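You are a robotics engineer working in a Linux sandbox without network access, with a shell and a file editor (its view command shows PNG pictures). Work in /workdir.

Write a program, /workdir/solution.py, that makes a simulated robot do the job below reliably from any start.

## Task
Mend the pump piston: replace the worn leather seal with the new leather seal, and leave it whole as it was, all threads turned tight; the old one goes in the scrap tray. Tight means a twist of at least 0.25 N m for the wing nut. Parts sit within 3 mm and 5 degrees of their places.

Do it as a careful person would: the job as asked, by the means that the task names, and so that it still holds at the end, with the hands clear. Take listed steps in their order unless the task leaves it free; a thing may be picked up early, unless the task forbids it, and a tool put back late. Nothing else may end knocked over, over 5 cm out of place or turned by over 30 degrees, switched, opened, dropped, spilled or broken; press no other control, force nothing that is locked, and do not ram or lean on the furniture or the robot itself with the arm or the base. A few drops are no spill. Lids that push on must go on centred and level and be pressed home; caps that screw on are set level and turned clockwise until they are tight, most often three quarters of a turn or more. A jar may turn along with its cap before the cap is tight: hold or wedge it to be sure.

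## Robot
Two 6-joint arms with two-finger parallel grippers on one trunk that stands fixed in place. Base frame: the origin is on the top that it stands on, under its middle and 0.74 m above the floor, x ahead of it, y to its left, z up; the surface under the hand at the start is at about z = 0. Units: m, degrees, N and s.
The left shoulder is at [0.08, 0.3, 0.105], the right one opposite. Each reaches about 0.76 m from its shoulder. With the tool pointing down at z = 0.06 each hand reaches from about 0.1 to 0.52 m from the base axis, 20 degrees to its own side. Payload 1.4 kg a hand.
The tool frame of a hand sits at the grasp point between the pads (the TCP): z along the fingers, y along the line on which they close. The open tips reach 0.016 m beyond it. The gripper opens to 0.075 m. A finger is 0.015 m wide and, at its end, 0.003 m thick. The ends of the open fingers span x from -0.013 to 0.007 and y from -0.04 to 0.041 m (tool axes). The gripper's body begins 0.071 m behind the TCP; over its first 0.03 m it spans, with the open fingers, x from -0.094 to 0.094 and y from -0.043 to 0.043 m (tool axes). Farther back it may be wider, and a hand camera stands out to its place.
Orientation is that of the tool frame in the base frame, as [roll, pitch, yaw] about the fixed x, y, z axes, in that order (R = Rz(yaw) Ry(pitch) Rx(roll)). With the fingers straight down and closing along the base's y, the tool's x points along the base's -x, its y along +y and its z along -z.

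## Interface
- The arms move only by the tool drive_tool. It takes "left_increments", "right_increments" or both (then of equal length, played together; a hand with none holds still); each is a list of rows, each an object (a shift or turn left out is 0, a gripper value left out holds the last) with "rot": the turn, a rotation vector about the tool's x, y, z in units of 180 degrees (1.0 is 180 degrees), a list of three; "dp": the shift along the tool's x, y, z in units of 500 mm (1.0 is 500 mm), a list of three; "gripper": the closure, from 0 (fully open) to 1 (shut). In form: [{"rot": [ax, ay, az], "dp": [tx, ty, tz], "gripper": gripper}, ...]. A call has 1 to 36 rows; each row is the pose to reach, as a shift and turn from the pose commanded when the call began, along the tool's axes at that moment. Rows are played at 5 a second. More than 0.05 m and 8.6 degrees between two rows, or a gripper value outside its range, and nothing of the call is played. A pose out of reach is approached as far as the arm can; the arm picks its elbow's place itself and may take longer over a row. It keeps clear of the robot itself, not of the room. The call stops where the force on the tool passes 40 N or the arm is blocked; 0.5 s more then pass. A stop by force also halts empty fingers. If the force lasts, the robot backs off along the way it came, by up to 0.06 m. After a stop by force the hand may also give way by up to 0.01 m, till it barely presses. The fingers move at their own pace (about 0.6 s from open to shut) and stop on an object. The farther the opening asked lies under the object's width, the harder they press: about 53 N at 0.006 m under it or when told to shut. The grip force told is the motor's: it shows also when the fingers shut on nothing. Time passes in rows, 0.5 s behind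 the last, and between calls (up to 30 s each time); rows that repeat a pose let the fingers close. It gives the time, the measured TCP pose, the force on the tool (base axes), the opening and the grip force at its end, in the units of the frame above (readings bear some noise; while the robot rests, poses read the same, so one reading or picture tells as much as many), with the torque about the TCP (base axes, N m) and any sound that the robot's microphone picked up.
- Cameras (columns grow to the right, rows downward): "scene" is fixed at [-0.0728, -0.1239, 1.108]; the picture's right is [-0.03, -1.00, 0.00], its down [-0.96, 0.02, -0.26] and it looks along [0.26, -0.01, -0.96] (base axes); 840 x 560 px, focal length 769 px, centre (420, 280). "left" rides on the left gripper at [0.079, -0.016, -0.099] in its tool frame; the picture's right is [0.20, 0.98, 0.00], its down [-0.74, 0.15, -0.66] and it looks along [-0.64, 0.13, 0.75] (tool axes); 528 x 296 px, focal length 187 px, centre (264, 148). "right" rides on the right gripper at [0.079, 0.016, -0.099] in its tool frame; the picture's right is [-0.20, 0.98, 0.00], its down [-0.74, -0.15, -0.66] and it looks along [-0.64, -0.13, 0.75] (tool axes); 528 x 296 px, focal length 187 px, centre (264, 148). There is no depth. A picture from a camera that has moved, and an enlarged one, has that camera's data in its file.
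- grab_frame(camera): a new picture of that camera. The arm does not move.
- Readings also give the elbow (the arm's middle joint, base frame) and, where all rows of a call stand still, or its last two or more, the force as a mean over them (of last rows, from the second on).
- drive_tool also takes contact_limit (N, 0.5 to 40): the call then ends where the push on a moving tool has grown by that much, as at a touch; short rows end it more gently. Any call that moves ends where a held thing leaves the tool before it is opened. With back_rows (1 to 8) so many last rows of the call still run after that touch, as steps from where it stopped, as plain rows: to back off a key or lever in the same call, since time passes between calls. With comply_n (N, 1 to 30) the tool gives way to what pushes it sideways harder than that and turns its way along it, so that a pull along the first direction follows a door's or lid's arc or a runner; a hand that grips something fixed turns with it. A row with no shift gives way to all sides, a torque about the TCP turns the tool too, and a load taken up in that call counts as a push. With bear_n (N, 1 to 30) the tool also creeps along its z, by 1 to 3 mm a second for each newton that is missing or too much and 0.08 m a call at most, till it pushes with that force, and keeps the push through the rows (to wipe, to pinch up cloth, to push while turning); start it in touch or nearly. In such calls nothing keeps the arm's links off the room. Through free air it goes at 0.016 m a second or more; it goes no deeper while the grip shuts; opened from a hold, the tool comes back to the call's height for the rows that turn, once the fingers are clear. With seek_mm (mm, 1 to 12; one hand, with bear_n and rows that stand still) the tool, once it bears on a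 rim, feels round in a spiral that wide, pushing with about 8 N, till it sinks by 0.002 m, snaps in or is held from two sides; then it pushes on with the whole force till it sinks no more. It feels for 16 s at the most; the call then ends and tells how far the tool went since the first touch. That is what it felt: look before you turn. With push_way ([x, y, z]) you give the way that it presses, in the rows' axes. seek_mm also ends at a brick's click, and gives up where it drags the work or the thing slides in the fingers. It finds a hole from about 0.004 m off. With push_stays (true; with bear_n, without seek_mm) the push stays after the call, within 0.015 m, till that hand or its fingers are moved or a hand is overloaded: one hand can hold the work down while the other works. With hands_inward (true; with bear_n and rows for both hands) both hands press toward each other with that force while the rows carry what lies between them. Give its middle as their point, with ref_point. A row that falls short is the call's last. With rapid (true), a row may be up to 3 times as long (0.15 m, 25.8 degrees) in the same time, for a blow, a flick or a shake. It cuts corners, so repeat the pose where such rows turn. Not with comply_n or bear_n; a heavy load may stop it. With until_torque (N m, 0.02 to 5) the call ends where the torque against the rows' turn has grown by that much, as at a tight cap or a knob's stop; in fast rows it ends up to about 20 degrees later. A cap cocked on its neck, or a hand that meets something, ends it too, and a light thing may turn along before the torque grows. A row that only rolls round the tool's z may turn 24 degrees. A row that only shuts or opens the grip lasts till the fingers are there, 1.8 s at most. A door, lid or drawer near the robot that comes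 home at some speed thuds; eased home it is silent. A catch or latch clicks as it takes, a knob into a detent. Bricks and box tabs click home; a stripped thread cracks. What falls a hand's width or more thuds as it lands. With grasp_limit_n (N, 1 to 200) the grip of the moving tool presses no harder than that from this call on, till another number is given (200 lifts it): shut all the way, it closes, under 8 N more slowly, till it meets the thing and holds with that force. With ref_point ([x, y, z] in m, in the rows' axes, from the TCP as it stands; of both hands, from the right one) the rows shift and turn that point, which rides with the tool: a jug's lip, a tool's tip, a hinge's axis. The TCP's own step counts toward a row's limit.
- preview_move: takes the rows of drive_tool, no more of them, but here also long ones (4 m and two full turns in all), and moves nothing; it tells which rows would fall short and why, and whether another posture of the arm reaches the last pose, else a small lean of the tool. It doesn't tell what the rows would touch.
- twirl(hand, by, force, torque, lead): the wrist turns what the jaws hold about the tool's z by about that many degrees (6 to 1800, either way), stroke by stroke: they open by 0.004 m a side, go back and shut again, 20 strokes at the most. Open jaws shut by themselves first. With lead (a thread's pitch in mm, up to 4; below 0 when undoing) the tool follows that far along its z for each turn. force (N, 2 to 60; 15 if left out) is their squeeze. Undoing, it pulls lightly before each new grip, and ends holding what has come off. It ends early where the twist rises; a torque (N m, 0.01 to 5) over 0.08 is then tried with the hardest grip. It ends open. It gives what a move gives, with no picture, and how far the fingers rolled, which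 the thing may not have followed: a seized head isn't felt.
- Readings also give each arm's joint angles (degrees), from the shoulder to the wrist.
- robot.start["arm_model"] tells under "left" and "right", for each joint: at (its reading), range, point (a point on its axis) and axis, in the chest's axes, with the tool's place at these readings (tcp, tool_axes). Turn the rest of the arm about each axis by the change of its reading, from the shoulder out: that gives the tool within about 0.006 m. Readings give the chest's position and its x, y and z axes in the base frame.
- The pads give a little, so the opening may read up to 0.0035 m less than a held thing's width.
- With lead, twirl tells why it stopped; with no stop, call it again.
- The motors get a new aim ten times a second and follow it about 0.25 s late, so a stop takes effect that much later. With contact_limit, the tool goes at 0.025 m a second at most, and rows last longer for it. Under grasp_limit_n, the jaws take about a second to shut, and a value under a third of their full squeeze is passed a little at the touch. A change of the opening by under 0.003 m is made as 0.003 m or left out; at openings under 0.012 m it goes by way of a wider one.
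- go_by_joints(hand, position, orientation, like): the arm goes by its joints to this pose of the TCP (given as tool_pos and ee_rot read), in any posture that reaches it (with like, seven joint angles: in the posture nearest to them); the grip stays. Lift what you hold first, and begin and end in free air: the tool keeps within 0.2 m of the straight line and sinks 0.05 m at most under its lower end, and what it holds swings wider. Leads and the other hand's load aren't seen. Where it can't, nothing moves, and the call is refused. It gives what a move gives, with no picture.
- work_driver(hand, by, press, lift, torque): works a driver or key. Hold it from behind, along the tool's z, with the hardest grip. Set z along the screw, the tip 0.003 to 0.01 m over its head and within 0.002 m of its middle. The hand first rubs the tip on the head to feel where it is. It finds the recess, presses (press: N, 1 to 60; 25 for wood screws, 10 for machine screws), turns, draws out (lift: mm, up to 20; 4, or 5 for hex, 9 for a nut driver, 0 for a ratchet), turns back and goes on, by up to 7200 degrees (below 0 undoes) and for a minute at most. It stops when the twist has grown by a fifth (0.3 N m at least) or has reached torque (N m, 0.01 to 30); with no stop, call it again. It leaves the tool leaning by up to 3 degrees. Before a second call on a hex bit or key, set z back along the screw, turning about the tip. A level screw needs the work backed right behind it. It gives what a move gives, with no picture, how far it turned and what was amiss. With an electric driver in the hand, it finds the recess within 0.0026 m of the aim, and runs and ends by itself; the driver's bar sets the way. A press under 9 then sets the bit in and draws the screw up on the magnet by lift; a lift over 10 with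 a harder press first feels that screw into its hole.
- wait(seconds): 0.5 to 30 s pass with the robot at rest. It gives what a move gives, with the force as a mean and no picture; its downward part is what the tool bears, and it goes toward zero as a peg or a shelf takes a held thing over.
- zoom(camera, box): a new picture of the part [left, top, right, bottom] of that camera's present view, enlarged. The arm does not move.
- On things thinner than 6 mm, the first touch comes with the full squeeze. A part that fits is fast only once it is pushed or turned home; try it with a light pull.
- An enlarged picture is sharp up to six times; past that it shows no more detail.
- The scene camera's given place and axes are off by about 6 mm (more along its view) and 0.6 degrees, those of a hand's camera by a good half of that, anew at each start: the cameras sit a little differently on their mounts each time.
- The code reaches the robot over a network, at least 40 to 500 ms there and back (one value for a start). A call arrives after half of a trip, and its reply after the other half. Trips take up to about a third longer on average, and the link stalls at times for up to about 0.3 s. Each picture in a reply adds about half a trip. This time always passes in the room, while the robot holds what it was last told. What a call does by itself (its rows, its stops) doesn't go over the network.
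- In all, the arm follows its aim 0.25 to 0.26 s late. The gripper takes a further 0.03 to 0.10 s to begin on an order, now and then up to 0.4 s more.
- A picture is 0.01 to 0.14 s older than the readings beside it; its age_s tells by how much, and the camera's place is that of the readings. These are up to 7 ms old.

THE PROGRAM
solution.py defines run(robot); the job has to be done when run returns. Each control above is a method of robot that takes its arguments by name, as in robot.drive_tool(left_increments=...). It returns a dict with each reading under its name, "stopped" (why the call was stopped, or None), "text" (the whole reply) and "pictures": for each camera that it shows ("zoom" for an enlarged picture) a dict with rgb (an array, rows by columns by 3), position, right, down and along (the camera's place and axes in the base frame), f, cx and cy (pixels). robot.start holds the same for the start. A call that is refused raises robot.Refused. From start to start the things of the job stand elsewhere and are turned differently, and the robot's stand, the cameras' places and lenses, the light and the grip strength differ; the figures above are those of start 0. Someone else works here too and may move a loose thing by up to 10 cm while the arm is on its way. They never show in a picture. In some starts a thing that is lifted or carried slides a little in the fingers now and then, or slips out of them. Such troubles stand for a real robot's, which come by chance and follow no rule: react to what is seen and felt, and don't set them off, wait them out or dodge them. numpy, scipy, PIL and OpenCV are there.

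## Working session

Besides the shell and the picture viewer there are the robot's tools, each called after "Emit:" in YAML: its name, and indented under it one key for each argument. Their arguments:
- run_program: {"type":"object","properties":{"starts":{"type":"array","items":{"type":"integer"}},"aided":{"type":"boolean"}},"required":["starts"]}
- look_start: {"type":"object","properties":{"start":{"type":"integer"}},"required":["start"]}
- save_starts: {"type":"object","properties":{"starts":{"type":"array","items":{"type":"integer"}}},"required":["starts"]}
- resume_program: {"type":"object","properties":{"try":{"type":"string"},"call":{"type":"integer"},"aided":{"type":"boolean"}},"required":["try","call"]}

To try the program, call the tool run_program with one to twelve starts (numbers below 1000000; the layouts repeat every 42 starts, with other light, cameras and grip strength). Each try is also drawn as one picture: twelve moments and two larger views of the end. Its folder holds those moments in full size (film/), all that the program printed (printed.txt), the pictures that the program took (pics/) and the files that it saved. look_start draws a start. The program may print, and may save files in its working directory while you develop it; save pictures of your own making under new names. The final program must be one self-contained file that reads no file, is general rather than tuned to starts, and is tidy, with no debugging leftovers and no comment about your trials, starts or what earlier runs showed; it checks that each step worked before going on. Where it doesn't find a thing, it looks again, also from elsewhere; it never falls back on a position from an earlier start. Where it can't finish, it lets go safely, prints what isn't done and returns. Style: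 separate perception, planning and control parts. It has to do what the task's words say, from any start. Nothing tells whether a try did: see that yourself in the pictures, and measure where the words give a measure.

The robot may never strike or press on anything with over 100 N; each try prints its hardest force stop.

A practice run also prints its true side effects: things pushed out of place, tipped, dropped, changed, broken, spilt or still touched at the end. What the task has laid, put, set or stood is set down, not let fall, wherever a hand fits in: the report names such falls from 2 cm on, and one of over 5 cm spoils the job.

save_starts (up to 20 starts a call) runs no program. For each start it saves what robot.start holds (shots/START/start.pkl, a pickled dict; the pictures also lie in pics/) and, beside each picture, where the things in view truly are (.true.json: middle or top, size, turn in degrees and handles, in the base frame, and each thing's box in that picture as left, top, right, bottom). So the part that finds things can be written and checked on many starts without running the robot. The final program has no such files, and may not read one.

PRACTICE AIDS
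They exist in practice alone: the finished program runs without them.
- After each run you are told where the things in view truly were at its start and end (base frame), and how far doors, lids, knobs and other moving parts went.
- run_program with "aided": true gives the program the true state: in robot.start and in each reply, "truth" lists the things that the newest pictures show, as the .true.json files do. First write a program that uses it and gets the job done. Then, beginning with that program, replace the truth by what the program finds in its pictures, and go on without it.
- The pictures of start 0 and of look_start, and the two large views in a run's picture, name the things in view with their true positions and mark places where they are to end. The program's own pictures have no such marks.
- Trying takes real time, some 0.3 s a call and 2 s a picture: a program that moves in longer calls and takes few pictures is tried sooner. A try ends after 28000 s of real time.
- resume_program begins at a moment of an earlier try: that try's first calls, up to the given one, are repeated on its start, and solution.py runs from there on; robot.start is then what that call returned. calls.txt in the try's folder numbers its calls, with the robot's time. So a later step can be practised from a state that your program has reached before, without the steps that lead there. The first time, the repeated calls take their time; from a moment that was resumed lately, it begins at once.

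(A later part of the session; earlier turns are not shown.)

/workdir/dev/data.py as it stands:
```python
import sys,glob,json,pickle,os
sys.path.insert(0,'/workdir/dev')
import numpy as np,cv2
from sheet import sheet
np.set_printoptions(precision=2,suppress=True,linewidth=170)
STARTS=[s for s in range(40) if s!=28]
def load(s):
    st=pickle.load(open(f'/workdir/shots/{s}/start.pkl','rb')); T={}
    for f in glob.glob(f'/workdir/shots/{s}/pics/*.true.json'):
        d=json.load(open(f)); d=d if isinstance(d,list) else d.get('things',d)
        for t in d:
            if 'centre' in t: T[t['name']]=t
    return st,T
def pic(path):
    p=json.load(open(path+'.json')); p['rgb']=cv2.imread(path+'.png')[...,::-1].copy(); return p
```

```bash
cd /workdir && cat src/85_nut.py src/90_job.py
```

```text
class NutTurner:
    """Turns the wing nut on the rod by half turns of one hand, which grips it across its wings.

    way is 1 to undo the nut and -1 to do it up."""

    MOST_STROKES = 40
    FREE = ROD_TOP - 4.7 * MM
    TIGHT_TWIST, BINDING_TWIST = 0.6, 0.4  # as the wrist's motor reads them, with its own friction

    def __init__(self, hand, way):
        self.hand, self.arm, self.bench = hand, hand.arm, hand.bench
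        self.grip = NUT_GRIP
        self.way = way
        self.middle = bearing(self.arm, self.bench.rod())
        self.end = self.middle + way * np.pi / 2
        self.foot = self.bench.rod()
        self.height, self.yaw = ROD_TOP, self.middle

    def pose_at(self, yaw, press=0.0):
        return turning_pose(self.arm, self.foot + UP * (self.height - press), yaw, self.grip)

    def hand_yaw(self):
        return self.middle + wrap(heading((self.arm.pose @ self.grip)[:3, 0]) - self.middle)

    def swing(self, to, step, press=0.0):
        """The joint angles that turn the hand about the rod to a heading."""
        start = self.hand_yaw()
        yaws = np.linspace(start, to, int(abs(to - start) / step) + 2)[1:]
        return [self.arm.solve(self.pose_at(yaw, press)) for yaw in yaws]

    def look(self, heights, yaws):
        self.foot, pose = self.hand.see_on_rod(NUT, heights, yaws)
        if pose is None:
            self.bench.lost.add(NUT)
            raise Setback("the wing nut does not show on the rod")
        self.height = pose[2, 3] - self.foot[2]
        self.yaw += wrap(heading(pose[:3, 0]) - self.yaw, np.pi)

    def approach(self):
        """Brings the open fingers down beside the nut, and sees how it stands."""
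        self.height = self.bench.height_of(NUT) + 5 * MM
        pose = self.pose_at(self.middle)
        self.hand.travel(self.hand.backed_off(pose))
        self.hand.slide(pose, free=True)
        self.yaw = self.middle - self.way * 15 * DEG
        self.look(NUT.seat + np.arange(0, 10, 3) * MM, np.arange(0, 180, 10) * DEG)

    def seize(self):
        """Turns the open hand to the wings and grips them."""
        arm = self.arm
        for _ in range(3):
            self.hand.check(arm.glide(self.swing(self.yaw, 21 * DEG), rapid=True))
            self.look([self.height], [self.yaw])
            if abs(self.hand_yaw() - self.yaw) < 5 * DEG:
                break
        wings = self.foot + UP * (self.height + NUT.waist)
        self.hand.check(arm.trim(apply(self.grip, UP * NUT.waist), wings, 1.8 * MM))
        if arm.shut(NUT.squeeze) or not self.hand.holds(NUT):
            raise Setback("the fingers missed the nut's wings")

    def note_turn(self, start):
        """Follows the nut through a turn that the hand has made from a heading."""
        turned_by = self.hand_yaw() - start
        self.yaw += turned_by
        self.height += THREAD_LEAD * turned_by / (2 * np.pi)
        if not self.hand.holds(NUT):
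            raise Setback("the wings slid out of the fingers")

    def stroke(self, step, press=0.0, **options):
        """Turns the nut to the end of the hand's swing. Tells whether the twist stopped it."""
        start = self.hand_yaw()
        stopped = self.arm.glide(self.swing(self.end, step, press), free=False, rapid=step > 8 * DEG, **options)
        self.note_turn(start)
        if stopped and "torque" not in stopped:
            raise Setback(f"the turning hand stopped: {stopped}")
        return bool(stopped)

    def let_go(self):
        self.hand.check(self.arm.set_gap(OPEN))
        self.yaw -= self.way * np.pi

    def lifts_off(self):
        """Pulls lightly at the nut, and takes it clear of the rod if it comes."""
        arm = self.arm
        rest = arm.pose[2, 3]
        held = inverse(arm.pose) @ frame(turn_z(self.yaw), self.foot + UP * self.height)
        self.hand.check(arm.glide([arm.solve(self.pose_at(self.hand_yaw(), -10 * MM))], free=False))
        if arm.pose[2, 3] - rest < 4 * MM:
            return False
        arm.part, arm.grip = NUT, shifted(self.grip, (held[:3, 3] - self.grip[:3, 3]) * [1, 0, 1])
        del self.bench.poses[NUT]
        self.height = ROD_TOP + LIFT_OFF
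        self.hand.slide(self.pose_at(self.hand_yaw()))
        self.hand.lift(self.foot[2] + self.height)
        return True

    def unscrew(self):
        self.approach()
        for count in range(self.MOST_STROKES):
            self.seize()
            self.stroke(21 * DEG if count else 6 * DEG)
            if self.height > self.FREE and self.lifts_off():
                return
            self.let_go()
        raise Setback("the wing nut does not come off")

    def start(self):
        """Sets the held nut on the rod's end and gives it its first turn."""
        arm = self.arm
        self.yaw = self.middle + 30 * DEG
        self.foot = self.hand.start_on_rod(self.yaw, 4 * MM)
        self.height = arm.load_pose[2, 3] - self.foot[2]
        self.grip = arm.grip
        self.stroke(6 * DEG, press=4 * MM)
        self.hand.let_go()

    def wrench(self, twist):
        """Turns the nut on by small steps. Tells whether it withstood a twist before the swing ended."""
        arm, start = self.arm, self.hand_yaw()
        withstood = False
        for aim in np.arange(start - 3 * DEG, self.end - 8 * DEG, -2.5 * DEG):
            self.hand.check(arm.play([arm.solve(self.pose_at(aim))] * 3))
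            withstood = -arm.pose[:3, 2] @ arm.reading("ft_torque") > twist
            if withstood or not self.hand.holds(NUT):
                break
        self.note_turn(start)
        return withstood

    def screw_down(self):
        """Runs the nut down, slows before it seats, and twists it tight.

        Tells whether that worked; it does not where the thread fails to catch, or binds."""
        self.approach()
        for count in range(self.MOST_STROKES):
            self.seize()
            near, loose = self.height < NUT.seat + 2.7 * MM, self.height > self.FREE - MM
            if loose and count > 6:
                break
            step = 3 * DEG if near else 8 * DEG if loose else 21 * DEG
            if self.stroke(step, press=3 * MM * loose, until_torque=0.2 if near else 0.35):
                if self.wrench(self.TIGHT_TWIST if near else self.BINDING_TWIST):
                    self.withdraw()
                    return near and self.bench.is_seated(NUT)
            self.let_go()
        self.withdraw()
        return False

    def withdraw(self):
        """Eases off, lets go of the nut and notes how it stands."""
        self.hand.check(self.arm.play([self.arm.joints]) or self.arm.set_gap(OPEN))
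        self.look([self.height], [self.yaw])
        self.hand.slide(self.hand.backed_off(self.arm.pose))


# ======================================================================== the job

class Job:
    """Does, one after another, whichever step the state of the bench calls for."""

    MOST_SETBACKS = 7
    MOST_STEPS = 40
    MOST_MOVES = 6
    OLD_STACK = [WORN_SEAL, FOLLOWER, SPACER, NUT]
    NEW_STACK = [NEW_SEAL, FOLLOWER, SPACER, NUT]
    BENCH_MIDDLE, BENCH_RADIUS = np.array([0.3, 0.0, 0.0]), 0.65

    def __init__(self, robot):
        self.bench = Bench()
        self.scene = Camera(robot, "scene")
        self.refusal = robot.Refused
        left, right = Arm(robot, "left"), Arm(robot, "right")
        self.hands = [Hand(left, right, self.bench), Hand(right, left, self.bench)]
        self.fitter = None
        self.moves, self.failed_grips, self.failed_spots = Counter(), Counter(), []
        self.tight = self.inspected = False

    # ---- finding things

    def scene_picture(self, points=None):
        return self.scene.picture(self.scene.whole.pose, points)

    def clear_view(self):
        for hand in self.hands:
            hand.stow()

    def outlooks(self):
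        """Cameras that overlook the bench, each with what stands in its way: the fixed one as things
        are and with the arms aside, then each hand's from several sides."""
        def fixed():
            return self.scene_picture, Group([arm_shape(hand.arm, hand.arm.joints) for hand in self.hands])

        yield fixed()
        if not all(hand.stowed for hand in self.hands):
            self.clear_view()
            yield fixed()
        for hand in sorted(self.hands, key=lambda hand: hand is not self.fitter):
            for swing in (-55, 0, 55):
                hand.fold(hand.LOOKOUT + np.eye(6)[0] * swing * DEG)
                yield hand.arm.picture, hand.arm.cover()
            yield fixed()
            hand.stow()

    def search_bench(self, thing, shape=None, outlooks=None):
        """Looks for a thing all over the bench, from so many outlooks. Tells whether it showed."""
        bench = self.bench
        for picture, cover in itertools.islice(self.outlooks(), outlooks):
            cover = Group([cover, bench.cover(thing)])
            sighting = search(picture, upright(thing), self.BENCH_MIDDLE, self.BENCH_RADIUS, cover, shape)
            if sighting:
                form, pose = sighting
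                bench.stand(form, shifted(pose, -UP * pose[2, 3]))
                return True
        return False

    def survey(self):
        """Finds the piston, the things for the job and what stands in the way."""
        bench = self.bench
        assembled = Group([PISTON.shape, *((part.shape, frame(None, UP * part.seat))
                                           for part in (WORN_SEAL, FOLLOWER, SPACER))])
        for thing, shape in ((PISTON, assembled), (NEW_SEAL, None), (TRAY, None)):
            if thing not in bench.poses and not self.search_bench(thing, shape):
                raise Setback(f"the {thing.name} is nowhere to be seen")
            for part in self.OLD_STACK:
                bench.poses[part] = shifted(bench.poses[PISTON], UP * part.seat)
        self.clear_view()
        bench.views = [self.scene.whole, self.scene_picture()]
        self.search_bench(TRAY, outlooks=1)
        self.search_bench(LEAFLET, outlooks=1)
        self.fitter = self.best_at_nut()

    def find_piston(self):
        """Finds the piston anew, with what is on it. The hands will have to learn their errors again."""
        bench = self.bench
        before, stack = bench.poses[PISTON], bench.stack()
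        if not self.search_bench(PISTON, bench.piston_shape()):
            raise Setback("the piston is nowhere to be seen")
        for part in stack:
            bench.poses[part] = bench.poses[PISTON] @ inverse(before) @ bench.poses[part]
        for hand in self.hands:
            hand.arm.model.sightings.clear()
        self.fitter = self.best_at_nut()

    def find(self, thing):
        """Looks for a lost thing: on the rod, where it was last, and then all over the bench."""
        bench = self.bench
        place = bench.poses[thing][:3, 3]
        hand = self.call(min(self.hands, key=lambda hand: (hand.stowed, hand is not self.fitter)))
        if isinstance(thing, Part) and np.linalg.norm((place - bench.rod())[:2]) < 30 * MM:
            if hand.view_from_above(bench.rod(70 * MM), 220 * MM):
                heights = np.arange(thing.seat, ROD_TOP + MM, 4 * MM)
                yaws = np.arange(0, thing.symmetry + DEG, 10 * DEG)
                if hand.see_on_rod(thing, heights, yaws)[1] is not None:
                    return
        else:
            bench.poses[thing] = shifted(bench.poses[thing], -UP * place[2])
        if hand.view_from_above(place * [1, 1, 0], 260 * MM) and hand.see_on_table(thing):
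            return
        if not self.search_bench(thing):
            raise Setback(f"the {thing.name} is nowhere to be seen")

    # ---- choosing

    def best_at_nut(self):
        rod = self.bench.rod()
        return min(self.hands, key=lambda hand: (strain_at_nut(hand.arm, rod),
                                                 np.linalg.norm(hand.arm.chain.base - rod)))

    def call(self, hand):
        """Gives a hand the bench to itself, ready for fine work."""
        for other in self.hands:
            if other is not hand:
                other.stow()
        if len(hand.arm.model.sightings) < 3:
            hand.calibrate()
        return hand

    def parking_stations(self, hand, part):
        """Places where a hand may leave a part, within easy reach of the hand that needs it next."""
        bench, receiver = self.bench, self.fitter
        if part is WORN_SEAL:
            receiver = min(self.hands, key=lambda h: np.linalg.norm(h.arm.chain.base - bench.poses[TRAY][:3, 3]))
        spots = (spot for spot in parking_spots(bench, receiver.arm, part, receiver.obstacles(without=[part]))
                 if all(np.linalg.norm(spot - failed) > 45 * MM for failed in self.failed_spots))
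        obstacles = hand.obstacles(without=[part])
        return (Station(spot, 30 * MM, obstacles) for spot in itertools.islice(spots, 60))

    def pick_up(self, part, goals_of):
        """Takes a part with the hand and the grip that best carry it to one of its goals.

        Gives that hand, or None if neither can. A grip that has failed twice is not tried again."""
        options = []
        for hand in self.hands:
            source = hand.station_of(part)
            pitches = [pitch for pitch in PITCHES if self.failed_grips[part, hand, pitch] < 2]
            for goal in goals_of(hand):
                merit, pitch = plan_carry(hand.arm, part, source, goal, pitches)
                options.append((merit * (1 if hand.arm.model.sightings else 0.5), pitch, hand))
        merit, pitch, hand = max(options, key=lambda option: option[0], default=(0, None, None))
        if merit <= 0:
            return None
        self.call(hand)
        self.failed_grips[part, hand, pitch] += 1
        hand.take(part, grip_of(part, pitch))
        self.failed_grips.clear()
        return hand

    # ---- steps

    def park(self, hand):
        """Puts the held part on a bare place of the table."""
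        arm, part = hand.arm, hand.arm.part
        hand.see_held()
        best = (0.0, None)
        for station in self.parking_stations(hand, part):
            merit, yaw = best_yaw(arm, part, arm.grip, station)
            merit *= steadiness(arm, station.position)
            if merit > best[0] and hand.way_to(hand.above(station, yaw)) is not None:
                best = merit, station
            if best[0] > 0.6:
                break
        if best[1] is None:
            raise Setback(f"there is no room to put the {part.name} aside")
        self.failed_spots.append(best[1].position)
        hand.set_down(best[1])
        self.failed_spots.clear()

    def count_move(self, part):
        self.moves[part.name] += 1
        if self.moves[part.name] > self.MOST_MOVES:
            raise Setback(f"moving the {part.name} about does not help")

    def stand_up(self, lying):
        """Turns a toppled part as far upright as a hand can, and sets it down to settle on its foot."""
        self.count_move(lying)
        hands = sorted(self.hands, key=lambda hand: -steadiness(hand.arm, self.bench.poses[lying][:3, 3]))
        for (grip, raised, raised_grip), hand in itertools.product(righting_moves(lying), hands):
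            arm = hand.arm
            if best_yaw(arm, lying, grip, hand.station_of(lying))[0] > 0.15 and any(
                    best_yaw(arm, raised, raised_grip, station)[0] > 0.3
                    for station in self.parking_stations(hand, lying)):
                self.call(hand).take(lying, grip)
                arm.part, arm.grip = raised, arm.grip @ inverse(grip) @ raised_grip
                return self.park(hand)
        raise Setback(f"no hand can take the toppled {lying.name}")

    def put_aside(self, part):
        """Takes a part off the rod, or from an awkward place, to a handy one."""
        self.count_move(part)
        if part is NUT and part in self.bench.stack():
            hand, self.tight = self.call(self.fitter), False
            NutTurner(hand, 1).unscrew()
        else:
            hand = self.pick_up(part, lambda h: itertools.islice(self.parking_stations(h, part), 0, None, 9))
            if hand is None:
                raise Setback(f"no hand can take the {part.name}")
        self.park(hand)

    def scrap(self, part):
        """Takes a part to the tray."""
        def goals_of(hand):
            return tray_stations(self.bench, hand.arm, hand.obstacles(without=[part, TRAY]))

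        hand = self.pick_up(part, goals_of)
        if hand is None:
            return self.put_aside(part)
        hand.see_held()
        if not (hand.view_from_above(self.bench.poses[TRAY][:3, 3], 300 * MM) and hand.see_on_table(TRAY)):
            raise Setback("the tray does not show")
        hand.set_down(max(goals_of(hand), key=lambda goal: best_yaw(hand.arm, part, hand.arm.grip, goal)))

    def fit(self, part):
        """Takes a part to its seat on the rod."""
        hand = self.pick_up(part, lambda hand: [hand.rod_station(part, part.seat)])
        if hand is None:
            return self.put_aside(part)
        hand.see_held()
        hand.put_on_rod()

    def start_nut(self):
        hand = self.call(self.fitter)
        if best_yaw(hand.arm, NUT, NUT_GRIP, hand.station_of(NUT))[0] <= 0:
            return self.put_aside(NUT)
        hand.take(NUT, NUT_GRIP)
        hand.see_held()
        NutTurner(hand, -1).start()

    def tighten(self):
        self.tight = NutTurner(self.call(self.fitter), -1).screw_down()
        if not self.tight:
            print("The wing nut does not run down to its seat; taking it off to start it again.")
            self.put_aside(NUT)

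    def inspect(self):
        """Looks from above whether the worn seal still lies in the tray."""
        self.clear_view()
        known = {thing: self.bench.poses[thing] for thing in (TRAY, WORN_SEAL)}
        if not all(self.search_bench(thing, outlooks=1) for thing in known):
            self.bench.poses.update(known)
        self.inspected = True

    def next_step(self):
        """The step to take now, with its arguments; None when the job is done."""
        bench = self.bench
        if self.fitter is None:
            return self.survey, ()
        if PISTON in bench.lost:
            return self.find_piston, ()
        for hand in self.hands:
            if hand.arm.part:
                return self.park, (hand,)
        if bench.lost:
            return self.find, (next(iter(bench.lost)),)
        for thing in bench.poses:
            if isinstance(thing, Toppled):
                return self.stand_up, (thing,)
        stack = bench.stack()
        in_order = all(part is wanted and (part is NUT or bench.is_seated(part))
                       for part, wanted in zip(stack, self.NEW_STACK))
        if not in_order:
            return (self.scrap if stack[-1] is WORN_SEAL else self.put_aside), (stack[-1],)
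        if not bench.is_in_tray(WORN_SEAL):
            return self.scrap, (WORN_SEAL,)
        if len(stack) < 3:
            return self.fit, (self.NEW_STACK[len(stack)],)
        if NUT not in stack:
            return self.start_nut, ()
        if not self.tight:
            return self.tighten, ()
        return None if self.inspected else (self.inspect, ())

    def attempt(self, action, *arguments):
        """Does something, and tells whether it went without a setback."""
        try:
            action(*arguments)
        except (Setback, self.refusal) as setback:
            print(f"Setback: {setback}")
            return False
        return True

    def work(self):
        """Takes steps until the job is done or there have been too many setbacks. Tells which."""
        setbacks = 0
        for _ in range(self.MOST_STEPS):
            step = self.next_step()
            if step is None:
                return True
            if not self.attempt(step[0], *step[1]):
                setbacks += 1
                for hand in self.hands:
                    if not hand.stowed:
                        self.attempt(hand.retreat)
            if setbacks >= self.MOST_SETBACKS:
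                break
        return False

    def give_up(self):
        """Puts down what is held, and says what is left to do."""
        bench = self.bench
        for hand in self.hands:
            if hand.arm.part and not self.attempt(self.park, hand):
                self.attempt(hand.put_down_anyhow)
        if self.fitter is None:
            return print("Not done: the things for the job were not found, so nothing was touched.")
        left = [f"the {part.name} is not on its seat" for part in self.NEW_STACK
                if part in bench.lost or not bench.is_seated(part)]
        if WORN_SEAL in bench.lost or not bench.is_in_tray(WORN_SEAL):
            left.append("the worn seal is not in the scrap tray")
        if not self.tight:
            left.append("the wing nut has not been turned tight")
        print("Not done: " + "; ".join(left or ["the last look at the work"]) + ".")


def run(robot):
    job = Job(robot)
    if job.work():
        print("Done: the new seal is fitted, the wing nut is tight and the worn seal lies in the tray.")
    else:
        job.give_up()
    for hand in job.hands:
        job.attempt(hand.stow)
```

```bash
cd /workdir && cat dev/harness.py dev/lib.py dev/lg.sh dev/ed.py; ls runs | tail -20
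```

```text
# ---- development harness
import pickle as _pk, time as _time, os as _os, json as _json, glob as _glob, io as _io
np.set_printoptions(precision=2, suppress=True, linewidth=200)
_LOG = open('log.txt', 'w'); _S = dict(clock=0, calls=0, pic=0, depth=0, fits=[], job=None, robot=None)
def log(*a): print('%5.1f #%-3d' % (_S['clock'], _S['calls']) + '  ' * _S['depth'], *a, file=_LOG, flush=True)
class _Spy:
    def __init__(s, r): s.r = r; s.start = r.start; s.Refused = r.Refused
    def __getattr__(s, n):
        f = getattr(s.r, n)
        def g(**k):
            try: r = f(**k)
            except s.Refused as e:
                _S['calls'] += 1; log('REFUSED', n, e); raise
            _S['calls'] += 1; _S['clock'] = r.get('clock', _S['clock'])
            x = [l for l in r['text'].split('\n') if l and not l.startswith(('clock', 'left_', 'right_', 'chest ', 'left joints allow', 'right joints allow'))]
            if n in ('drive_tool', 'go_by_joints', 'wait') and (x or r['stopped']): log('!!', n, r['stopped'] if str(r['stopped']) not in r['text'] else '', ' | '.join(x)[:400])
            return r
        return g
def _name(shape):
    for t in (PISTON, TRAY, LEAFLET, NEW_SEAL, FOLLOWER, SPACER, NUT):
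        if t.shape is shape: return t.name.split()[-1]
    if isinstance(shape, Group) and len(shape.members) == 1 and shape.members[0][0] is not PISTON.shape: return _name(shape.members[0][0]) + '@%.0f' % (angle_between(shape.members[0][1][:3, 2], UP) / DEG)
    return 'stack' if isinstance(shape, Group) and shape.members[0][0] is PISTON.shape else 'fingers'
_match = match; _IMS = {}
def match(view, shape, guesses, spread, cover=Shape(), *a, **k):
    m = _match(view, shape, guesses, spread, cover, *a, **k)
    if not hasattr(view, 'tag'): view.tag = _S['calls']
    if view.tag not in _IMS:
        _IMS.clear(); _IMS[view.tag] = cv2.resize(view.rgb, None, fx=2, fy=2)[..., ::-1].copy(); cv2.imwrite('raw%03d.png' % view.tag, view.rgb[..., ::-1], [cv2.IMWRITE_PNG_COMPRESSION, 1])
    im = _IMS[view.tag]
    col = (255, 255, 0) if m.support > 0.4 else (0, 0, 255)
    for u in view.project(edges_in_sight(view, shape, m.pose, cover)[0]) * 2: cv2.circle(im, tuple(int(x) for x in np.round((u - 0.5) * 16)), 13, col, -1, cv2.LINE_AA, 4)
    cv2.imwrite('fit%03d.jpg' % view.tag, im)
    g = min(guesses, key=lambda g: np.linalg.norm(difference(m.pose, g) * [1, 1, 1, .03, .03, .03]))
    log('match', _name(shape), 'pic', view.tag, 'sup %.2f seen %.2f' % (m.support, m.seen), 'at', (m.pose[:3, 3] * 1e3).round(1), 'd', (difference(m.pose, g) * ([1e3] * 3 + [57.3] * 3)).round(1))
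    _S['fits'].append(dict(tag=view.tag, name=_name(shape), pose=m.pose, guess=g, cam=view.pose, f=view.focal, c=view.centre, support=m.support, tools=[(h.arm.side, h.arm.pose, h.arm.gap, h.arm.part and h.arm.part.name, h.arm.grip) for h in _S['job'].hands], poses={t.name: p for t, p in _S['job'].bench.poses.items()}))
    return m
def _fmt(x):
    if isinstance(x, Thing): return x.name + ('@%d' % x.tilt if isinstance(x, Toppled) else '')
    if isinstance(x, Hand): return x.arm.side
    if isinstance(x, Station): return 'St%s' % (x.position * 1e3).round(0)
    if isinstance(x, np.ndarray): return str(((x[:3, 3] if x.shape == (4, 4) else x) * 1e3).round(1)) if x.shape in ((4, 4), (3,)) else '.'
    if isinstance(x, (tuple, list)): return '(' + ' '.join(map(_fmt, x[:4])) + ')'
    if isinstance(x, float): return '%.3f' % x
    return str(x) if isinstance(x, (int, str, bool, type(None), np.bool_)) else '.'
def _trace(cls, names, after=None):
    for n in names:
        if not hasattr(cls, n): continue
        def wrap_(f, n=n):
            def g(self, *a, **k):
                if after is None: log(n, *map(_fmt, a))
                _S['depth'] += 1; c0 = _S['calls']
                try: r = f(self, *a, **k)
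                except Exception as e:
                    _S['depth'] -= 1
                    if not getattr(e, 'told', 0): e.told = 1; log('SETBACK in', n, e)
                    raise
                _S['depth'] -= 1
                if after: log(n, after(self, r, *a, **k))
                elif r is not None: log('->', _fmt(r))
                return r
            return g
        setattr(cls, n, wrap_(getattr(cls, n)))
_ft = lambda s: 'F%s Tz %.2f gap %.1f/%.0f' % (np.round(s.reading('force')), s.reading('ft_torque')[2], s.gap * 1e3, s.reading('grasp_force'))
_trace(Arm, ['glide'], lambda s, r, path, *a, **k: '%s n%d err %s q %s at %s %s' % (s.side[0], len(path), (difference(s.pose, s.model.pose(path[-1]))[:3] * 1e3).round(1), ((s.joints - path[-1]) / DEG).round(1), (s.pose[:3, 3] * 1e3).round(0), _ft(s)))
_trace(Arm, ['trim'], lambda s, r, p, t, tol: '%s err %s' % (np.linalg.norm((apply(s.pose, p) - t) * [1, 1, .5]) < tol, ((apply(s.pose, p) - t) * 1e3).round(1)))
_trace(Arm, ['set_gap', 'shut'], lambda s, r, *a, **k: _ft(s))
_trace(Hand, ['see_held'], lambda s, r, *a, **k: '%s grip %s tilt %.1f at %s' % (r, (s.arm.grip[:3, 3] * 1e3).round(1), angle_between(s.arm.load_pose[:3, 2], UP) / DEG, (s.arm.load_pose[:3, 3] * 1e3).round(1)))
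_trace(NutTurner, ['look'], lambda s, r, *a, **k: 'foot %s height %.2f yaw %.1f hand %.1f' % ((s.foot * 1e3).round(1), s.height * 1e3, (s.yaw - s.middle) / DEG, (s.hand_yaw() - s.middle) / DEG))
_wrench = NutTurner.wrench
def _w(s, twist):
    seq, play = [], s.arm.play
    def p(*a, **k):
        r = play(*a, **k); seq.append('%.0f:%.2f' % ((s.hand_yaw() - s.middle) / DEG, -s.arm.pose[:3, 2] @ s.arm.reading('ft_torque'))); return r
    s.arm.play = p
    try: return _wrench(s, twist)
    finally: del s.arm.play; log('twists', *seq[:3], '..', *seq[3:][-12:])
NutTurner.wrench = _w
_quiet = ('see_held', 'obstacles', 'check', 'holds', 'travel', 'slide', 'piston_picture', 'station_of', 'rod_station', 'backed_off', 'swing', 'view_from_above', 'see_rod', 'heading_at', 'see_on_rod', 'stack_up', 'call', 'next_step', 'work', 'parking_stations', 'pose_at', 'hand_yaw', 'look', 'seize', 'stroke', 'see_rod_and_held', 'clear_of', 'attempt', 'outlooks', 'scene_picture', 'clear_view', 'fold', 'note_turn', 'locate_rod', 'count_move', 'way_to', 'above', 'best_at_nut')
for _c in (Hand, Job, NutTurner): _trace(_c, [n for n in vars(_c) if not n.startswith('_') and callable(getattr(_c, n)) and n not in _quiet and (_c, n) != (NutTurner, 'let_go')])
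_G = globals()
class _P(_pk.Pickler):
    def persistent_id(s, o):
        if isinstance(o, _Spy): return 'robot'
        if o is _S['robot'].Refused: return 'refused'
        if isinstance(o, type) and _G.get(o.__name__) is o and o.__module__ == __name__: return o.__name__
        if isinstance(o, Toppled): return (s.persistent_id(o.part), o.tilt)
        if isinstance(o, Thing): return next(k for k, v in _G.items() if v is o and k.isupper())
class _U(_pk.Unpickler):
    def persistent_load(s, i): return _S['robot'] if i == 'robot' else _S['robot'].Refused if i == 'refused' else toppled(_G[i[0]], i[1]) if isinstance(i, tuple) else _G[i]
View.__getstate__ = lambda s: {k: v for k, v in s.__dict__.items() if k not in ('edge_maps', 'tints', 'smooth', 'maps')}
def _set(s, d): s.__dict__.update(d); s.maps = {}; s.smooth = cv2.GaussianBlur(s.rgb.astype(np.float32), (0, 0), 0.7)
View.__setstate__ = _set
def checkpoint():
    with open('state%03d.pkl' % _S['calls'], 'wb') as f: _P(f).dump(_S['job'])
    _pk.dump(_S['fits'], open('fits.pkl', 'wb'))
_next = Job.next_step
def _step(self):
    _S['job'] = self; checkpoint(); return _next(self)
Job.next_step = _step
_run = run
def run(robot):
    t = _time.time(); _S['robot'] = spy = _Spy(robot)
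    try:
        if robot.start.get('clock', 1) > 0:
            path = open('/workdir/dev/resume.txt').read().strip()
            _S['job'] = job = _U(open('/workdir/runs/' + path, 'rb')).load(); _S['calls'] = int(path[-7:-4]); _S['clock'] = robot.start.get('clock', 0)
            _G.get('experiment', lambda job, robot: job.work())(job, spy)
        else: _run(spy)
    finally:
        _pk.dump(_S['fits'], open('fits.pkl', 'wb')); log('end; real %.0f cpu %.0f' % (_time.time() - t, _time.process_time()))
        for h in _S['job'].hands: log(h.arm.side, 'errors', h.arm.model.errors / h.arm.model.SPREAD, 'lead', (h.arm.lead / DEG).ravel(), 'break', (h.arm.breakaway / DEG)[:, [1, 3, 4]].ravel())
import glob
from data import *
for _f in sorted(glob.glob('/workdir/src/*.py')): exec(compile(open(_f).read(),_f,'exec'))
def draw(v,X,col=(0,255,255),im=None,k=1,r=10):
    im=cv2.resize(v.rgb,None,fx=k,fy=k,interpolation=cv2.INTER_CUBIC) if im is None else im
    for u in v.project(X)*k:
        if np.abs(u).max()<5e3: cv2.circle(im,tuple(int(x) for x in np.round((u-0.5)*16)),r,col,-1,cv2.LINE_AA,4)
    return im
def drawshape(v,shape,pose,cover=Shape(),col=(0,255,255),im=None,k=1,r=10): return draw(v,edges_in_sight(v,shape,pose,cover)[0],col,im,k,r)
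def tpose(t): return frame(turn_z(np.radians(t['yaw']+90)),t['centre'][:2]+[t['foot_top_z'][0]])
def crop(v,im,P,h,k=1):
    c=(v.project(np.array(P,float))*k).astype(int); im=np.pad(im,((2*h,2*h),(2*h,2*h),(0,0))); c=np.clip(c,-h,np.array(im.shape[1::-1])-3*h)
    return im[c[1]+h:c[1]+3*h,c[0]+h:c[0]+3*h]
def fitview(run,f):
    rgb=cv2.imread(f'/workdir/runs/{run}/raw{f["tag"]:03d}.png')[...,::-1].copy()
    return View(dict(rgb=rgb,f=f['f'],cx=f['c'][0],cy=f['c'][1],right=f['cam'][:3,0],down=f['cam'][:3,1],along=f['cam'][:3,2],position=f['cam'][:3,3]))
def fits(run): return pickle.load(open(f'/workdir/runs/{run}/fits.pkl','rb'))
def fcover(f): return Group([(fingers_shape(g),p) for s,p,g,*_ in f['tools']])
def refine(build,p0,cases,sig=1.0,symmetric=True,prior=1.0):
    """cases: (view,pose,cover); Gauss-Newton over shape parameters and poses"""
    p=np.array(p0,float); poses=[c[1] for c in cases]
    for scale in (3,2.5,2,2,1.5,1.5,1.2,1.2):
        H=np.eye(len(p))/prior**2; g=(np.array(p0)-p)/prior**2; sup=[]
        for i,(v,_,cover) in enumerate(cases):
            m=align(v,build(p),poses[i],np.r_[[3*MM]*3,2*DEG,2*DEG,(0.01 if symmetric else 3)*DEG],cover,(scale,scale)); poses[i]=T=m.pose; sup.append(m.support)
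            eye=apply(inverse(T),v.eye)
            def pts(q): return [np.vstack(c) for c in zip(*build(q).edges(eye))]
            X,t=pts(p); ok=~build(p).hides(X,eye)&~cover.hides(apply(T,X),v.eye)&v.inside(v.project(apply(T,X)))
            W=apply(T,X[ok]); u=v.project(W); n=v.normals(W,t[ok]@T[:3,:3].T); off,c=v.nearest_edges(u,n,scale)
            w=np.minimum(c/10,1)*(c>2)/(1+(off/(0.5*scale))**2); J=[]
            for k in range(len(p)):
                X2=pts(p+1e-4*np.eye(len(p))[k])[0]
                if len(X2)!=len(X): X2=2*X-pts(p-1e-4*np.eye(len(p))[k])[0]
                J.append(((v.project(apply(T,X2[ok]))-u)*n).sum(1)/1e-4)
            for k in range(6): J.append(((v.project(apply(displaced(T,np.eye(6)[k]*1e-6),X[ok]))-u)*n).sum(1)/1e-6)
            J=np.array(J).T; A=J.T*w@J; b=J.T*w@off; N=len(p); A[N:,N:]+=np.diag(1/np.r_[[2*MM]*3,[1*DEG]*3]**2)
            S=A[:N,N:]@np.linalg.inv(A[N:,N:]); H+=A[:N,:N]-S@A[N:,:N]; g+=b[:N]-S@b[N:]
        p=p+np.linalg.solve(H,g)
    print(p,'sd',np.sqrt(np.diag(np.linalg.inv(H))),'support',np.array(sup)); return p,poses
class _U(pickle.Unpickler):
    def persistent_load(s,i): return None if i in ('robot','refused') else toppled(globals()[i[0]],i[1]) if isinstance(i,tuple) else globals()[i]
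def _set(s, d): s.__dict__.update(d); s.maps = {}; s.smooth = cv2.GaussianBlur(s.rgb.astype(np.float32), (0, 0), 0.7)
View.__setstate__=_set
def state(run,k=-1):
    fs=sorted(glob.glob(f'/workdir/runs/{run}/state*.pkl')); f=fs[k] if k<len(fs) and k<20 else f'/workdir/runs/{run}/state{k:03d}.pkl'
    return _U(open(f,'rb')).load()
#!/bin/bash
# lg.sh run from-pattern [n] : compact log
sed -n "/$2/,\$p" /workdir/runs/$1/log.txt | grep -v "match stack\|trim True\|sup 0\.[0-3].* seen 1.00\| stow$\|set_gap" | sed 's/ q \[[^]]*\]//; s/  */ /g; s/\[ /[/g; s/ \]/]/g; s/\. / /g; s/\.\]/]/g' | cut -c1-${4:-150} | head -${3:-100}
def sub(p, a, b):
    s=open(p).read(); assert s.count(a)==1,(p,a,s.count(a)); open(p,'w').write(s.replace(a,b))
def between(p, a, b, new):
    s=open(p).read(); i=s.index(a); j=s.index(b,i) if b else len(s); open(p,'w').write(s[:i]+new+s[j:])
022_start32
023_start32
024_start32
025_start32
026_start0
027_start32
028_start32
029_start32
030_start25
030_start35
030_start36
030_start37
030_start38
030_start39
030_start42
030_start43
030_start47
030_start48
030_start49
030_start50
```

```bash
cd /workdir && ls runs/030_start47 | grep state; cat runs/030_start47/printed.txt; dev/lg.sh 030_start47 'lifts_off' 110 170 | tail -100
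```

```text
state000.pkl
state015.pkl
state109.pkl
state190.pkl
state214.pkl
state229.pkl
state243.pkl
state274.pkl
state298.pkl
state303.pkl
state373.pkl
state399.pkl
state400.pkl
state401.pkl
state402.pkl
Setback: the wing nut left the fingers
Setback: the wing nut is nowhere to be seen
Setback: the left hand has no room for the follower
Setback: no hand can take the wing nut
Setback: no hand can take the wing nut
Setback: no hand can take the wing nut
Setback: no hand can take the wing nut
Not done: the wing nut is not on its seat; the wing nut has not been turned tight.
214.8 #106 !! drive_tool heard: thud | stopped in row 4 (left hand): the held thing left the tool; the commanded pose is now the measured one
214.8 #106 glide l n16 err [94.1 -1.8 110] at [231 34 174] F[1 0 -0] Tz -0.03 gap 0.0/38
214.8 #106 SETBACK in set_down the wing nut left the fingers
214.8 #106 retreat
219.2 #109 glide l n2 err [-0.7 -0.2 2.2] at [228 34 191] F[-2 1 -2] Tz 0.03 gap 25.1/0
219.2 #109 find wing nut
223.9 #110 glide l n16 err [3 -2.4 1.8] at [337 116 149] F[3 -2 2] Tz -0.01 gap 74.9/0
229.2 #112 glide l n13 err [-1 -0.3 -2.8] at [199 84 132] F[-2 -1 -1] Tz 0.08 gap 74.9/0
229.2 #112 see_on_table wing nut
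229.2 #115 match nut pic 115 sup 0.26 seen 0.84 at [222.1 -22.3 -0] d [15.1 -14.6 -0 -0.1 0.1 2.1]
229.2 #115 match nut@126 pic 115 sup 0.16 seen 0.87 at [222.1 -26.5 0.2] d [15.1 -18.8 0.2 -0.1 -0 0.3]
229.2 #116 match nut pic 116 sup 0.17 seen 0.92 at [221.1 88.1 -0.5] d [14.2 10.8 -0.5 0 -0.1 0.1]
229.2 #116 match nut@126 pic 116 sup 0.25 seen 0.86 at [226.6 83.6 2.2] d [19.7 6.3 2.2 -0.1 0 0.1]
229.2 #117 match nut@126 pic 117 sup 0.16 seen 0.99 at [196.4 22.1 -0.3] d [-10.6 -0.1 -0.3 0.1 0.2 -0.8]
229.2 #119 match nut pic 119 sup 0.27 seen 0.32 at [260.2 -17.4 -0.3] d [28.2 0.3 -0.3 0 -0 1.3]
229.2 #119 match nut@126 pic 119 sup 0.31 seen 0.42 at [250.8 -21.6 0.1] d [18.8 -3.9 0.1 0.1 -0 -3.9]
229.2 #119 search_bench wing nut
252.9 #126 glide l n27 err [-2.4 -1.3 1.2] at [86 510 222] F[-0 -1 0] Tz 0.01 gap 74.9/0
252.9 #128 match nut pic 128 sup 0.16 seen 0.72 at [294.6 271.5 -0.1] d [-10.4 16.5 -0.1 0.1 0.1 -2.6]
252.9 #128 match nut@126 pic 128 sup 0.14 seen 0.40 at [307.3 266.3 -0.1] d [2.3 11.3 -0.1 0.1 0 -1.7]
252.9 #129 match nut pic 129 sup 0.14 seen 0.97 at [638.9 -248.5 0.1] d [13.9 -8.5 0.1 -0.1 -0 -0]
265.1 #134 glide l n5 err [0.5 1.4 -0.8] at [142 443 210] F[1 1 1] Tz 0.01 gap 74.9/0
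265.1 #137 match nut pic 137 sup 0.36 seen 0.27 at [353.9 603.9 0.1] d [13.9 3.9 0.1 -0.1 -0 1.8]
265.1 #137 match nut@126 pic 137 sup 0.39 seen 0.30 at [362.6 603.2 0.2] d [22.6 3.2 0.2 0.1 0 -0.4]
265.1 #138 match nut pic 138 sup 0.40 seen 0.19 at [359.6 610.8 -0] d [4.6 -9.2 -0 -0.1 -0.1 -10.5]
265.1 #138 match nut@126 pic 138 sup 0.46 seen 0.31 at [363.1 603.7 -0.4] d [8.1 -16.3 -0.4 -0 0 -0.4]
265.1 #140 match nut pic 140 sup 0.41 seen 0.21 at [356.5 608.2 0.2] d [-18.5 8.2 0.2 -0.1 -0 2.9]
265.1 #140 match nut@126 pic 140 sup 0.05 seen 0.24 at [373.3 628.8 0.2] d [-1.7 28.8 0.2 -0 -0 1.7]
275.3 #141 glide l n11 err [1.5 -1.4 1.8] at [208 315 213] F[-0 1 1] Tz 0.01 gap 74.9/0
275.3 #143 match nut pic 143 sup 0.45 seen 0.13 at [470.7 504.7 0.2] d [30.7 19.7 0.2 -0 0 -2.1]
275.3 #143 match nut@126 pic 143 sup 0.50 seen 0.17 at [461.2 497.7 0.3] d [21.2 12.7 0.3 0 -0.2 1.1]
275.3 #144 match nut pic 144 sup 0.14 seen 0.36 at [454.7 494.4 0.2] d [9.7 -15.6 0.2 -0 -0 1.5]
275.3 #144 match nut@126 pic 144 sup 0.61 seen 0.19 at [460.5 497.5 0.3] d [15.5 -12.5 0.3 0 -0.2 0.9]
275.3 #147 match nut pic 147 sup 0.45 seen 0.22 at [499.3 512.2 0.1] d [34.3 22.2 0.1 0.1 0 0.8]
275.3 #147 match nut@126 pic 147 sup 0.17 seen 0.60 at [448 500.7 0] d [-17 10.7 0 0.1 0.1 -0.2]
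285.8 #148 glide l n11 err [1.9 0.6 0.3] at [143 192 211] F[-0 -1 1] Tz -0.06 gap 74.9/0
285.8 #150 match nut pic 150 sup 0.32 seen 0.95 at [196 -249.4 -0.1] d [21 -24.4 -0.1 0 0 -4.1]
285.8 #152 match nut@126 pic 152 sup 0.41 seen 0.88 at [206.9 -257.9 0.1] d [21.9 -7.9 0.1 -0 -0.1 1.9]
285.8 #154 match nut pic 154 sup 0.40 seen 0.54 at [254.2 -99 0] d [14.2 -29 0 -0.3 0.5 -0]
285.8 #154 match nut@126 pic 154 sup 0.16 seen 0.82 at [243.5 -46.6 -0.3] d [3.5 23.4 -0.3 -0 0.1 3.7]
285.8 #156 match nut@126 pic 156 sup 0.09 seen 0.84 at [646.5 -231 0.1] d [16.5 -21 0.1 0 0 -2.7]
308.6 #161 glide l n25 err [-2.2 -1.6 -1.1] at [86 510 220] F[0 -1 -3] Tz 0.08 gap 74.9/0
312.4 #163 glide r n7 err [0.4 3 -3.5] at [149 -423 206] F[-2 -1 -2] Tz 0.07 gap 75.0/0
312.4 #165 match nut pic 165 sup 0.37 seen 0.22 at [365.6 -574.3 -0] d [25.6 -19.3 -0 0.1 -0 0]
312.4 #165 match nut@126 pic 165 sup 0.35 seen 0.23 at [369.7 -567.1 -0.1] d [29.7 -12.1 -0.1 0 -0 0.9]
312.4 #166 match nut pic 166 sup 0.27 seen 0.38 at [361.2 -577.1 0.1] d [6.2 -2.1 0.1 0.1 -0.1 4.6]
312.4 #166 match nut@126 pic 166 sup 0.44 seen 0.25 at [367.5 -563.1 0] d [12.5 11.9 0 0 0 3.8]
312.4 #167 match nut pic 167 sup 0.35 seen 0.23 at [363.5 -571.8 0.1] d [-6.5 23.2 0.1 0 -0 9.5]
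312.4 #167 match nut@126 pic 167 sup 0.36 seen 0.29 at [367.5 -565.5 -0.3] d [-2.5 29.5 -0.3 0.1 -0 -2.4]
324.2 #170 glide r n17 err [-1.5 -4.1 -0.6] at [212 -304 209] F[1 -2 2] Tz 0.00 gap 75.0/0
335.9 #177 glide r n17 err [1.2 2.7 -1.9] at [149 -171 208] F[1 2 2] Tz -0.07 gap 75.0/0
335.9 #185 match nut pic 185 sup 0.20 seen 0.72 at [293.3 270.5 -0] d [-11.7 15.5 -0 0.2 0.2 -3.4]
335.9 #185 match nut@126 pic 185 sup 0.13 seen 0.62 at [308.8 263.8 0.2] d [3.8 8.8 0.2 -0.1 -0 0.1]
359.3 #190 glide r n32 err [2.7 -6.3 3.2] at [97 -502 224] F[0 -2 3] Tz 0.13 gap 75.0/0
359.3 #190 -> False
359.3 #190 SETBACK in find the wing nut is nowhere to be seen
359.3 #190 find wing nut
366.4 #192 glide l n22 err [-3.9 -0.8 1.9] at [330 118 149] F[-0 -1 1] Tz -0.03 gap 74.9/0
371.6 #194 glide l n13 err [0.4 0.6 -3.4] at [200 85 131] F[0 0 -1] Tz -0.01 gap 74.9/0
371.6 #194 see_on_table wing nut
371.6 #197 match nut pic 197 sup 0.22 seen 0.92 at [220.1 89.5 -0.8] d [13.2 12.3 -0.8 0 0 3.1]
371.6 #197 match nut@126 pic 197 sup 0.24 seen 0.78 at [229.4 82.1 -0.3] d [22.5 4.8 -0.3 -0.3 -0 1.9]
371.6 #198 match nut pic 198 sup 0.28 seen 0.79 at [221 -24 -0.9] d [4 -6.3 -0.9 0.2 -0 -0.8]
371.6 #198 match nut@126 pic 198 sup 0.29 seen 0.53 at [240.7 -21.1 0] d [23.7 -3.4 0 0.1 -0 -3.2]
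371.6 #199 match nut@126 pic 199 sup 0.21 seen 0.92 at [208.1 0.9 -0.4] d [1.2 -16.3 -0.4 -0 0 0.9]
371.6 #200 match nut pic 200 sup 0.13 seen 0.83 at [222.4 27.4 -0.3] d [15.5 -19.9 -0.3 0 -0.1 -3.1]
371.6 #201 match nut pic 201 sup 0.19 seen 0.93 at [218 92.4 -0.8] d [-13.9 5.1 -0.8 -0.1 -0 -0.2]
371.6 #201 match nut@126 pic 201 sup 0.22 seen 0.80 at [226.1 85.1 -1.8] d [-5.8 -2.1 -1.8 -0 0.1 -1.4]
371.6 #201 search_bench wing nut
371.6 #203 match nut pic 203 sup 0.18 seen 0.90 at [640.6 -249.6 -0.2] d [15.6 -19.6 -0.2 -0.1 -0 -2.6]
371.6 #207 match nut@126 pic 207 sup 0.10 seen 0.66 at [362.3 -241.3 0.1] d [-22.7 -16.3 0.1 -0 -0.1 0]
394.6 #208 glide l n27 err [-2.9 0.2 0.5] at [85 511 222] F[0 -1 -0] Tz 0.05 gap 74.9/0
394.6 #210 match nut pic 210 sup 0.17 seen 0.67 at [290.2 266.4 0.1] d [-14.8 11.4 0.1 0 -0 1.2]
394.6 #210 match nut@126 pic 210 sup 0.19 seen 0.41 at [308.6 266 0] d [3.6 11 0 -0.1 -0 3]
394.6 #211 match nut@126 pic 211 sup 0.12 seen 0.84 at [646.6 -231.1 0.2] d [16.6 -21.1 0.2 0 0 -2.5]
394.6 #214 match nut pic 214 sup 0.76 seen 0.72 at [103.2 195.4 -0.5] d [-6.8 5.4 -0.5 0.4 -0.2 -1.1]
394.6 #214 -> True
394.6 #214 put_aside spacer
394.6 #214 pick_up spacer .
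394.6 #214 take spacer [2.2 0 19.4]
413.4 #216 glide l n25 err [-3.1 0.3 0.5] at [249 42 177] F[-3 3 -4] Tz -0.02 gap 53.9/0
413.4 #217 close_on spacer [257.6 35.3 102] -0.933 [2.2 0 19.4]
416.6 #218 glide l n5 err [-1.1 1.7 0.4] at [256 38 128] F[0 1 -0] Tz -0.02 gap 53.9/0
419.7 #220 glide l n2 err [0.3 0.3 1.4] at [258 36 123] F[-1 1 -1] Tz 0.05 gap 53.9/0
421.6 #221 shut F[1 0 -0] Tz -0.02 gap 33.2/36
421.6 #221 lift 0.135
423.7 #222 glide l n4 err [0.8 -1.4 1.3] at [257 34 167] F[-0 2 -1] Tz -0.03 gap 33.2/37
423.7 #222 -> left
423.7 #222 park left
423.7 #223 match spacer pic 223 sup 0.85 seen 0.89 at [257.8 33.1 145.9] d [0.3 -0.1 -0.3 0.1 0.3 -0]
423.7 #223 see_held True grip [1.4 0.2 21.6] tilt 0.4 at [257.8 33.1 145.9]
423.7 #223 set_down St[137 -25 0]
427.3 #224 glide l n6 err [-1.3 1 1.1] at [135 -23 63] F[-0 -3 1] Tz -0.02 gap 33.0/37
427.3 #225 match spacer pic 225 sup 0.88 seen 0.86 at [135.3 -24.2 41.2] d [0 -0.3 0.1 -2 -0.3 -0]
427.3 #225 see_held True grip [1.1 0.2 21.5] tilt 1.3 at [135.3 -24.2 41.2]
427.3 #225 lower [136.8 -25.2 0] -1.339
430.8 #226 glide l n7 err [-0.4 0.6 3.4] at [136 -24 22] F[-0 -3 2] Tz 0.02 gap 33.0/36
430.8 #226 -> True
430.8 #226 let_go
434.4 #228 glide l n5 err [0.6 -1.4 -2.1] at [135 -20 75] F[1 -3 -0] Tz 0.03 gap 46.1/0
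```

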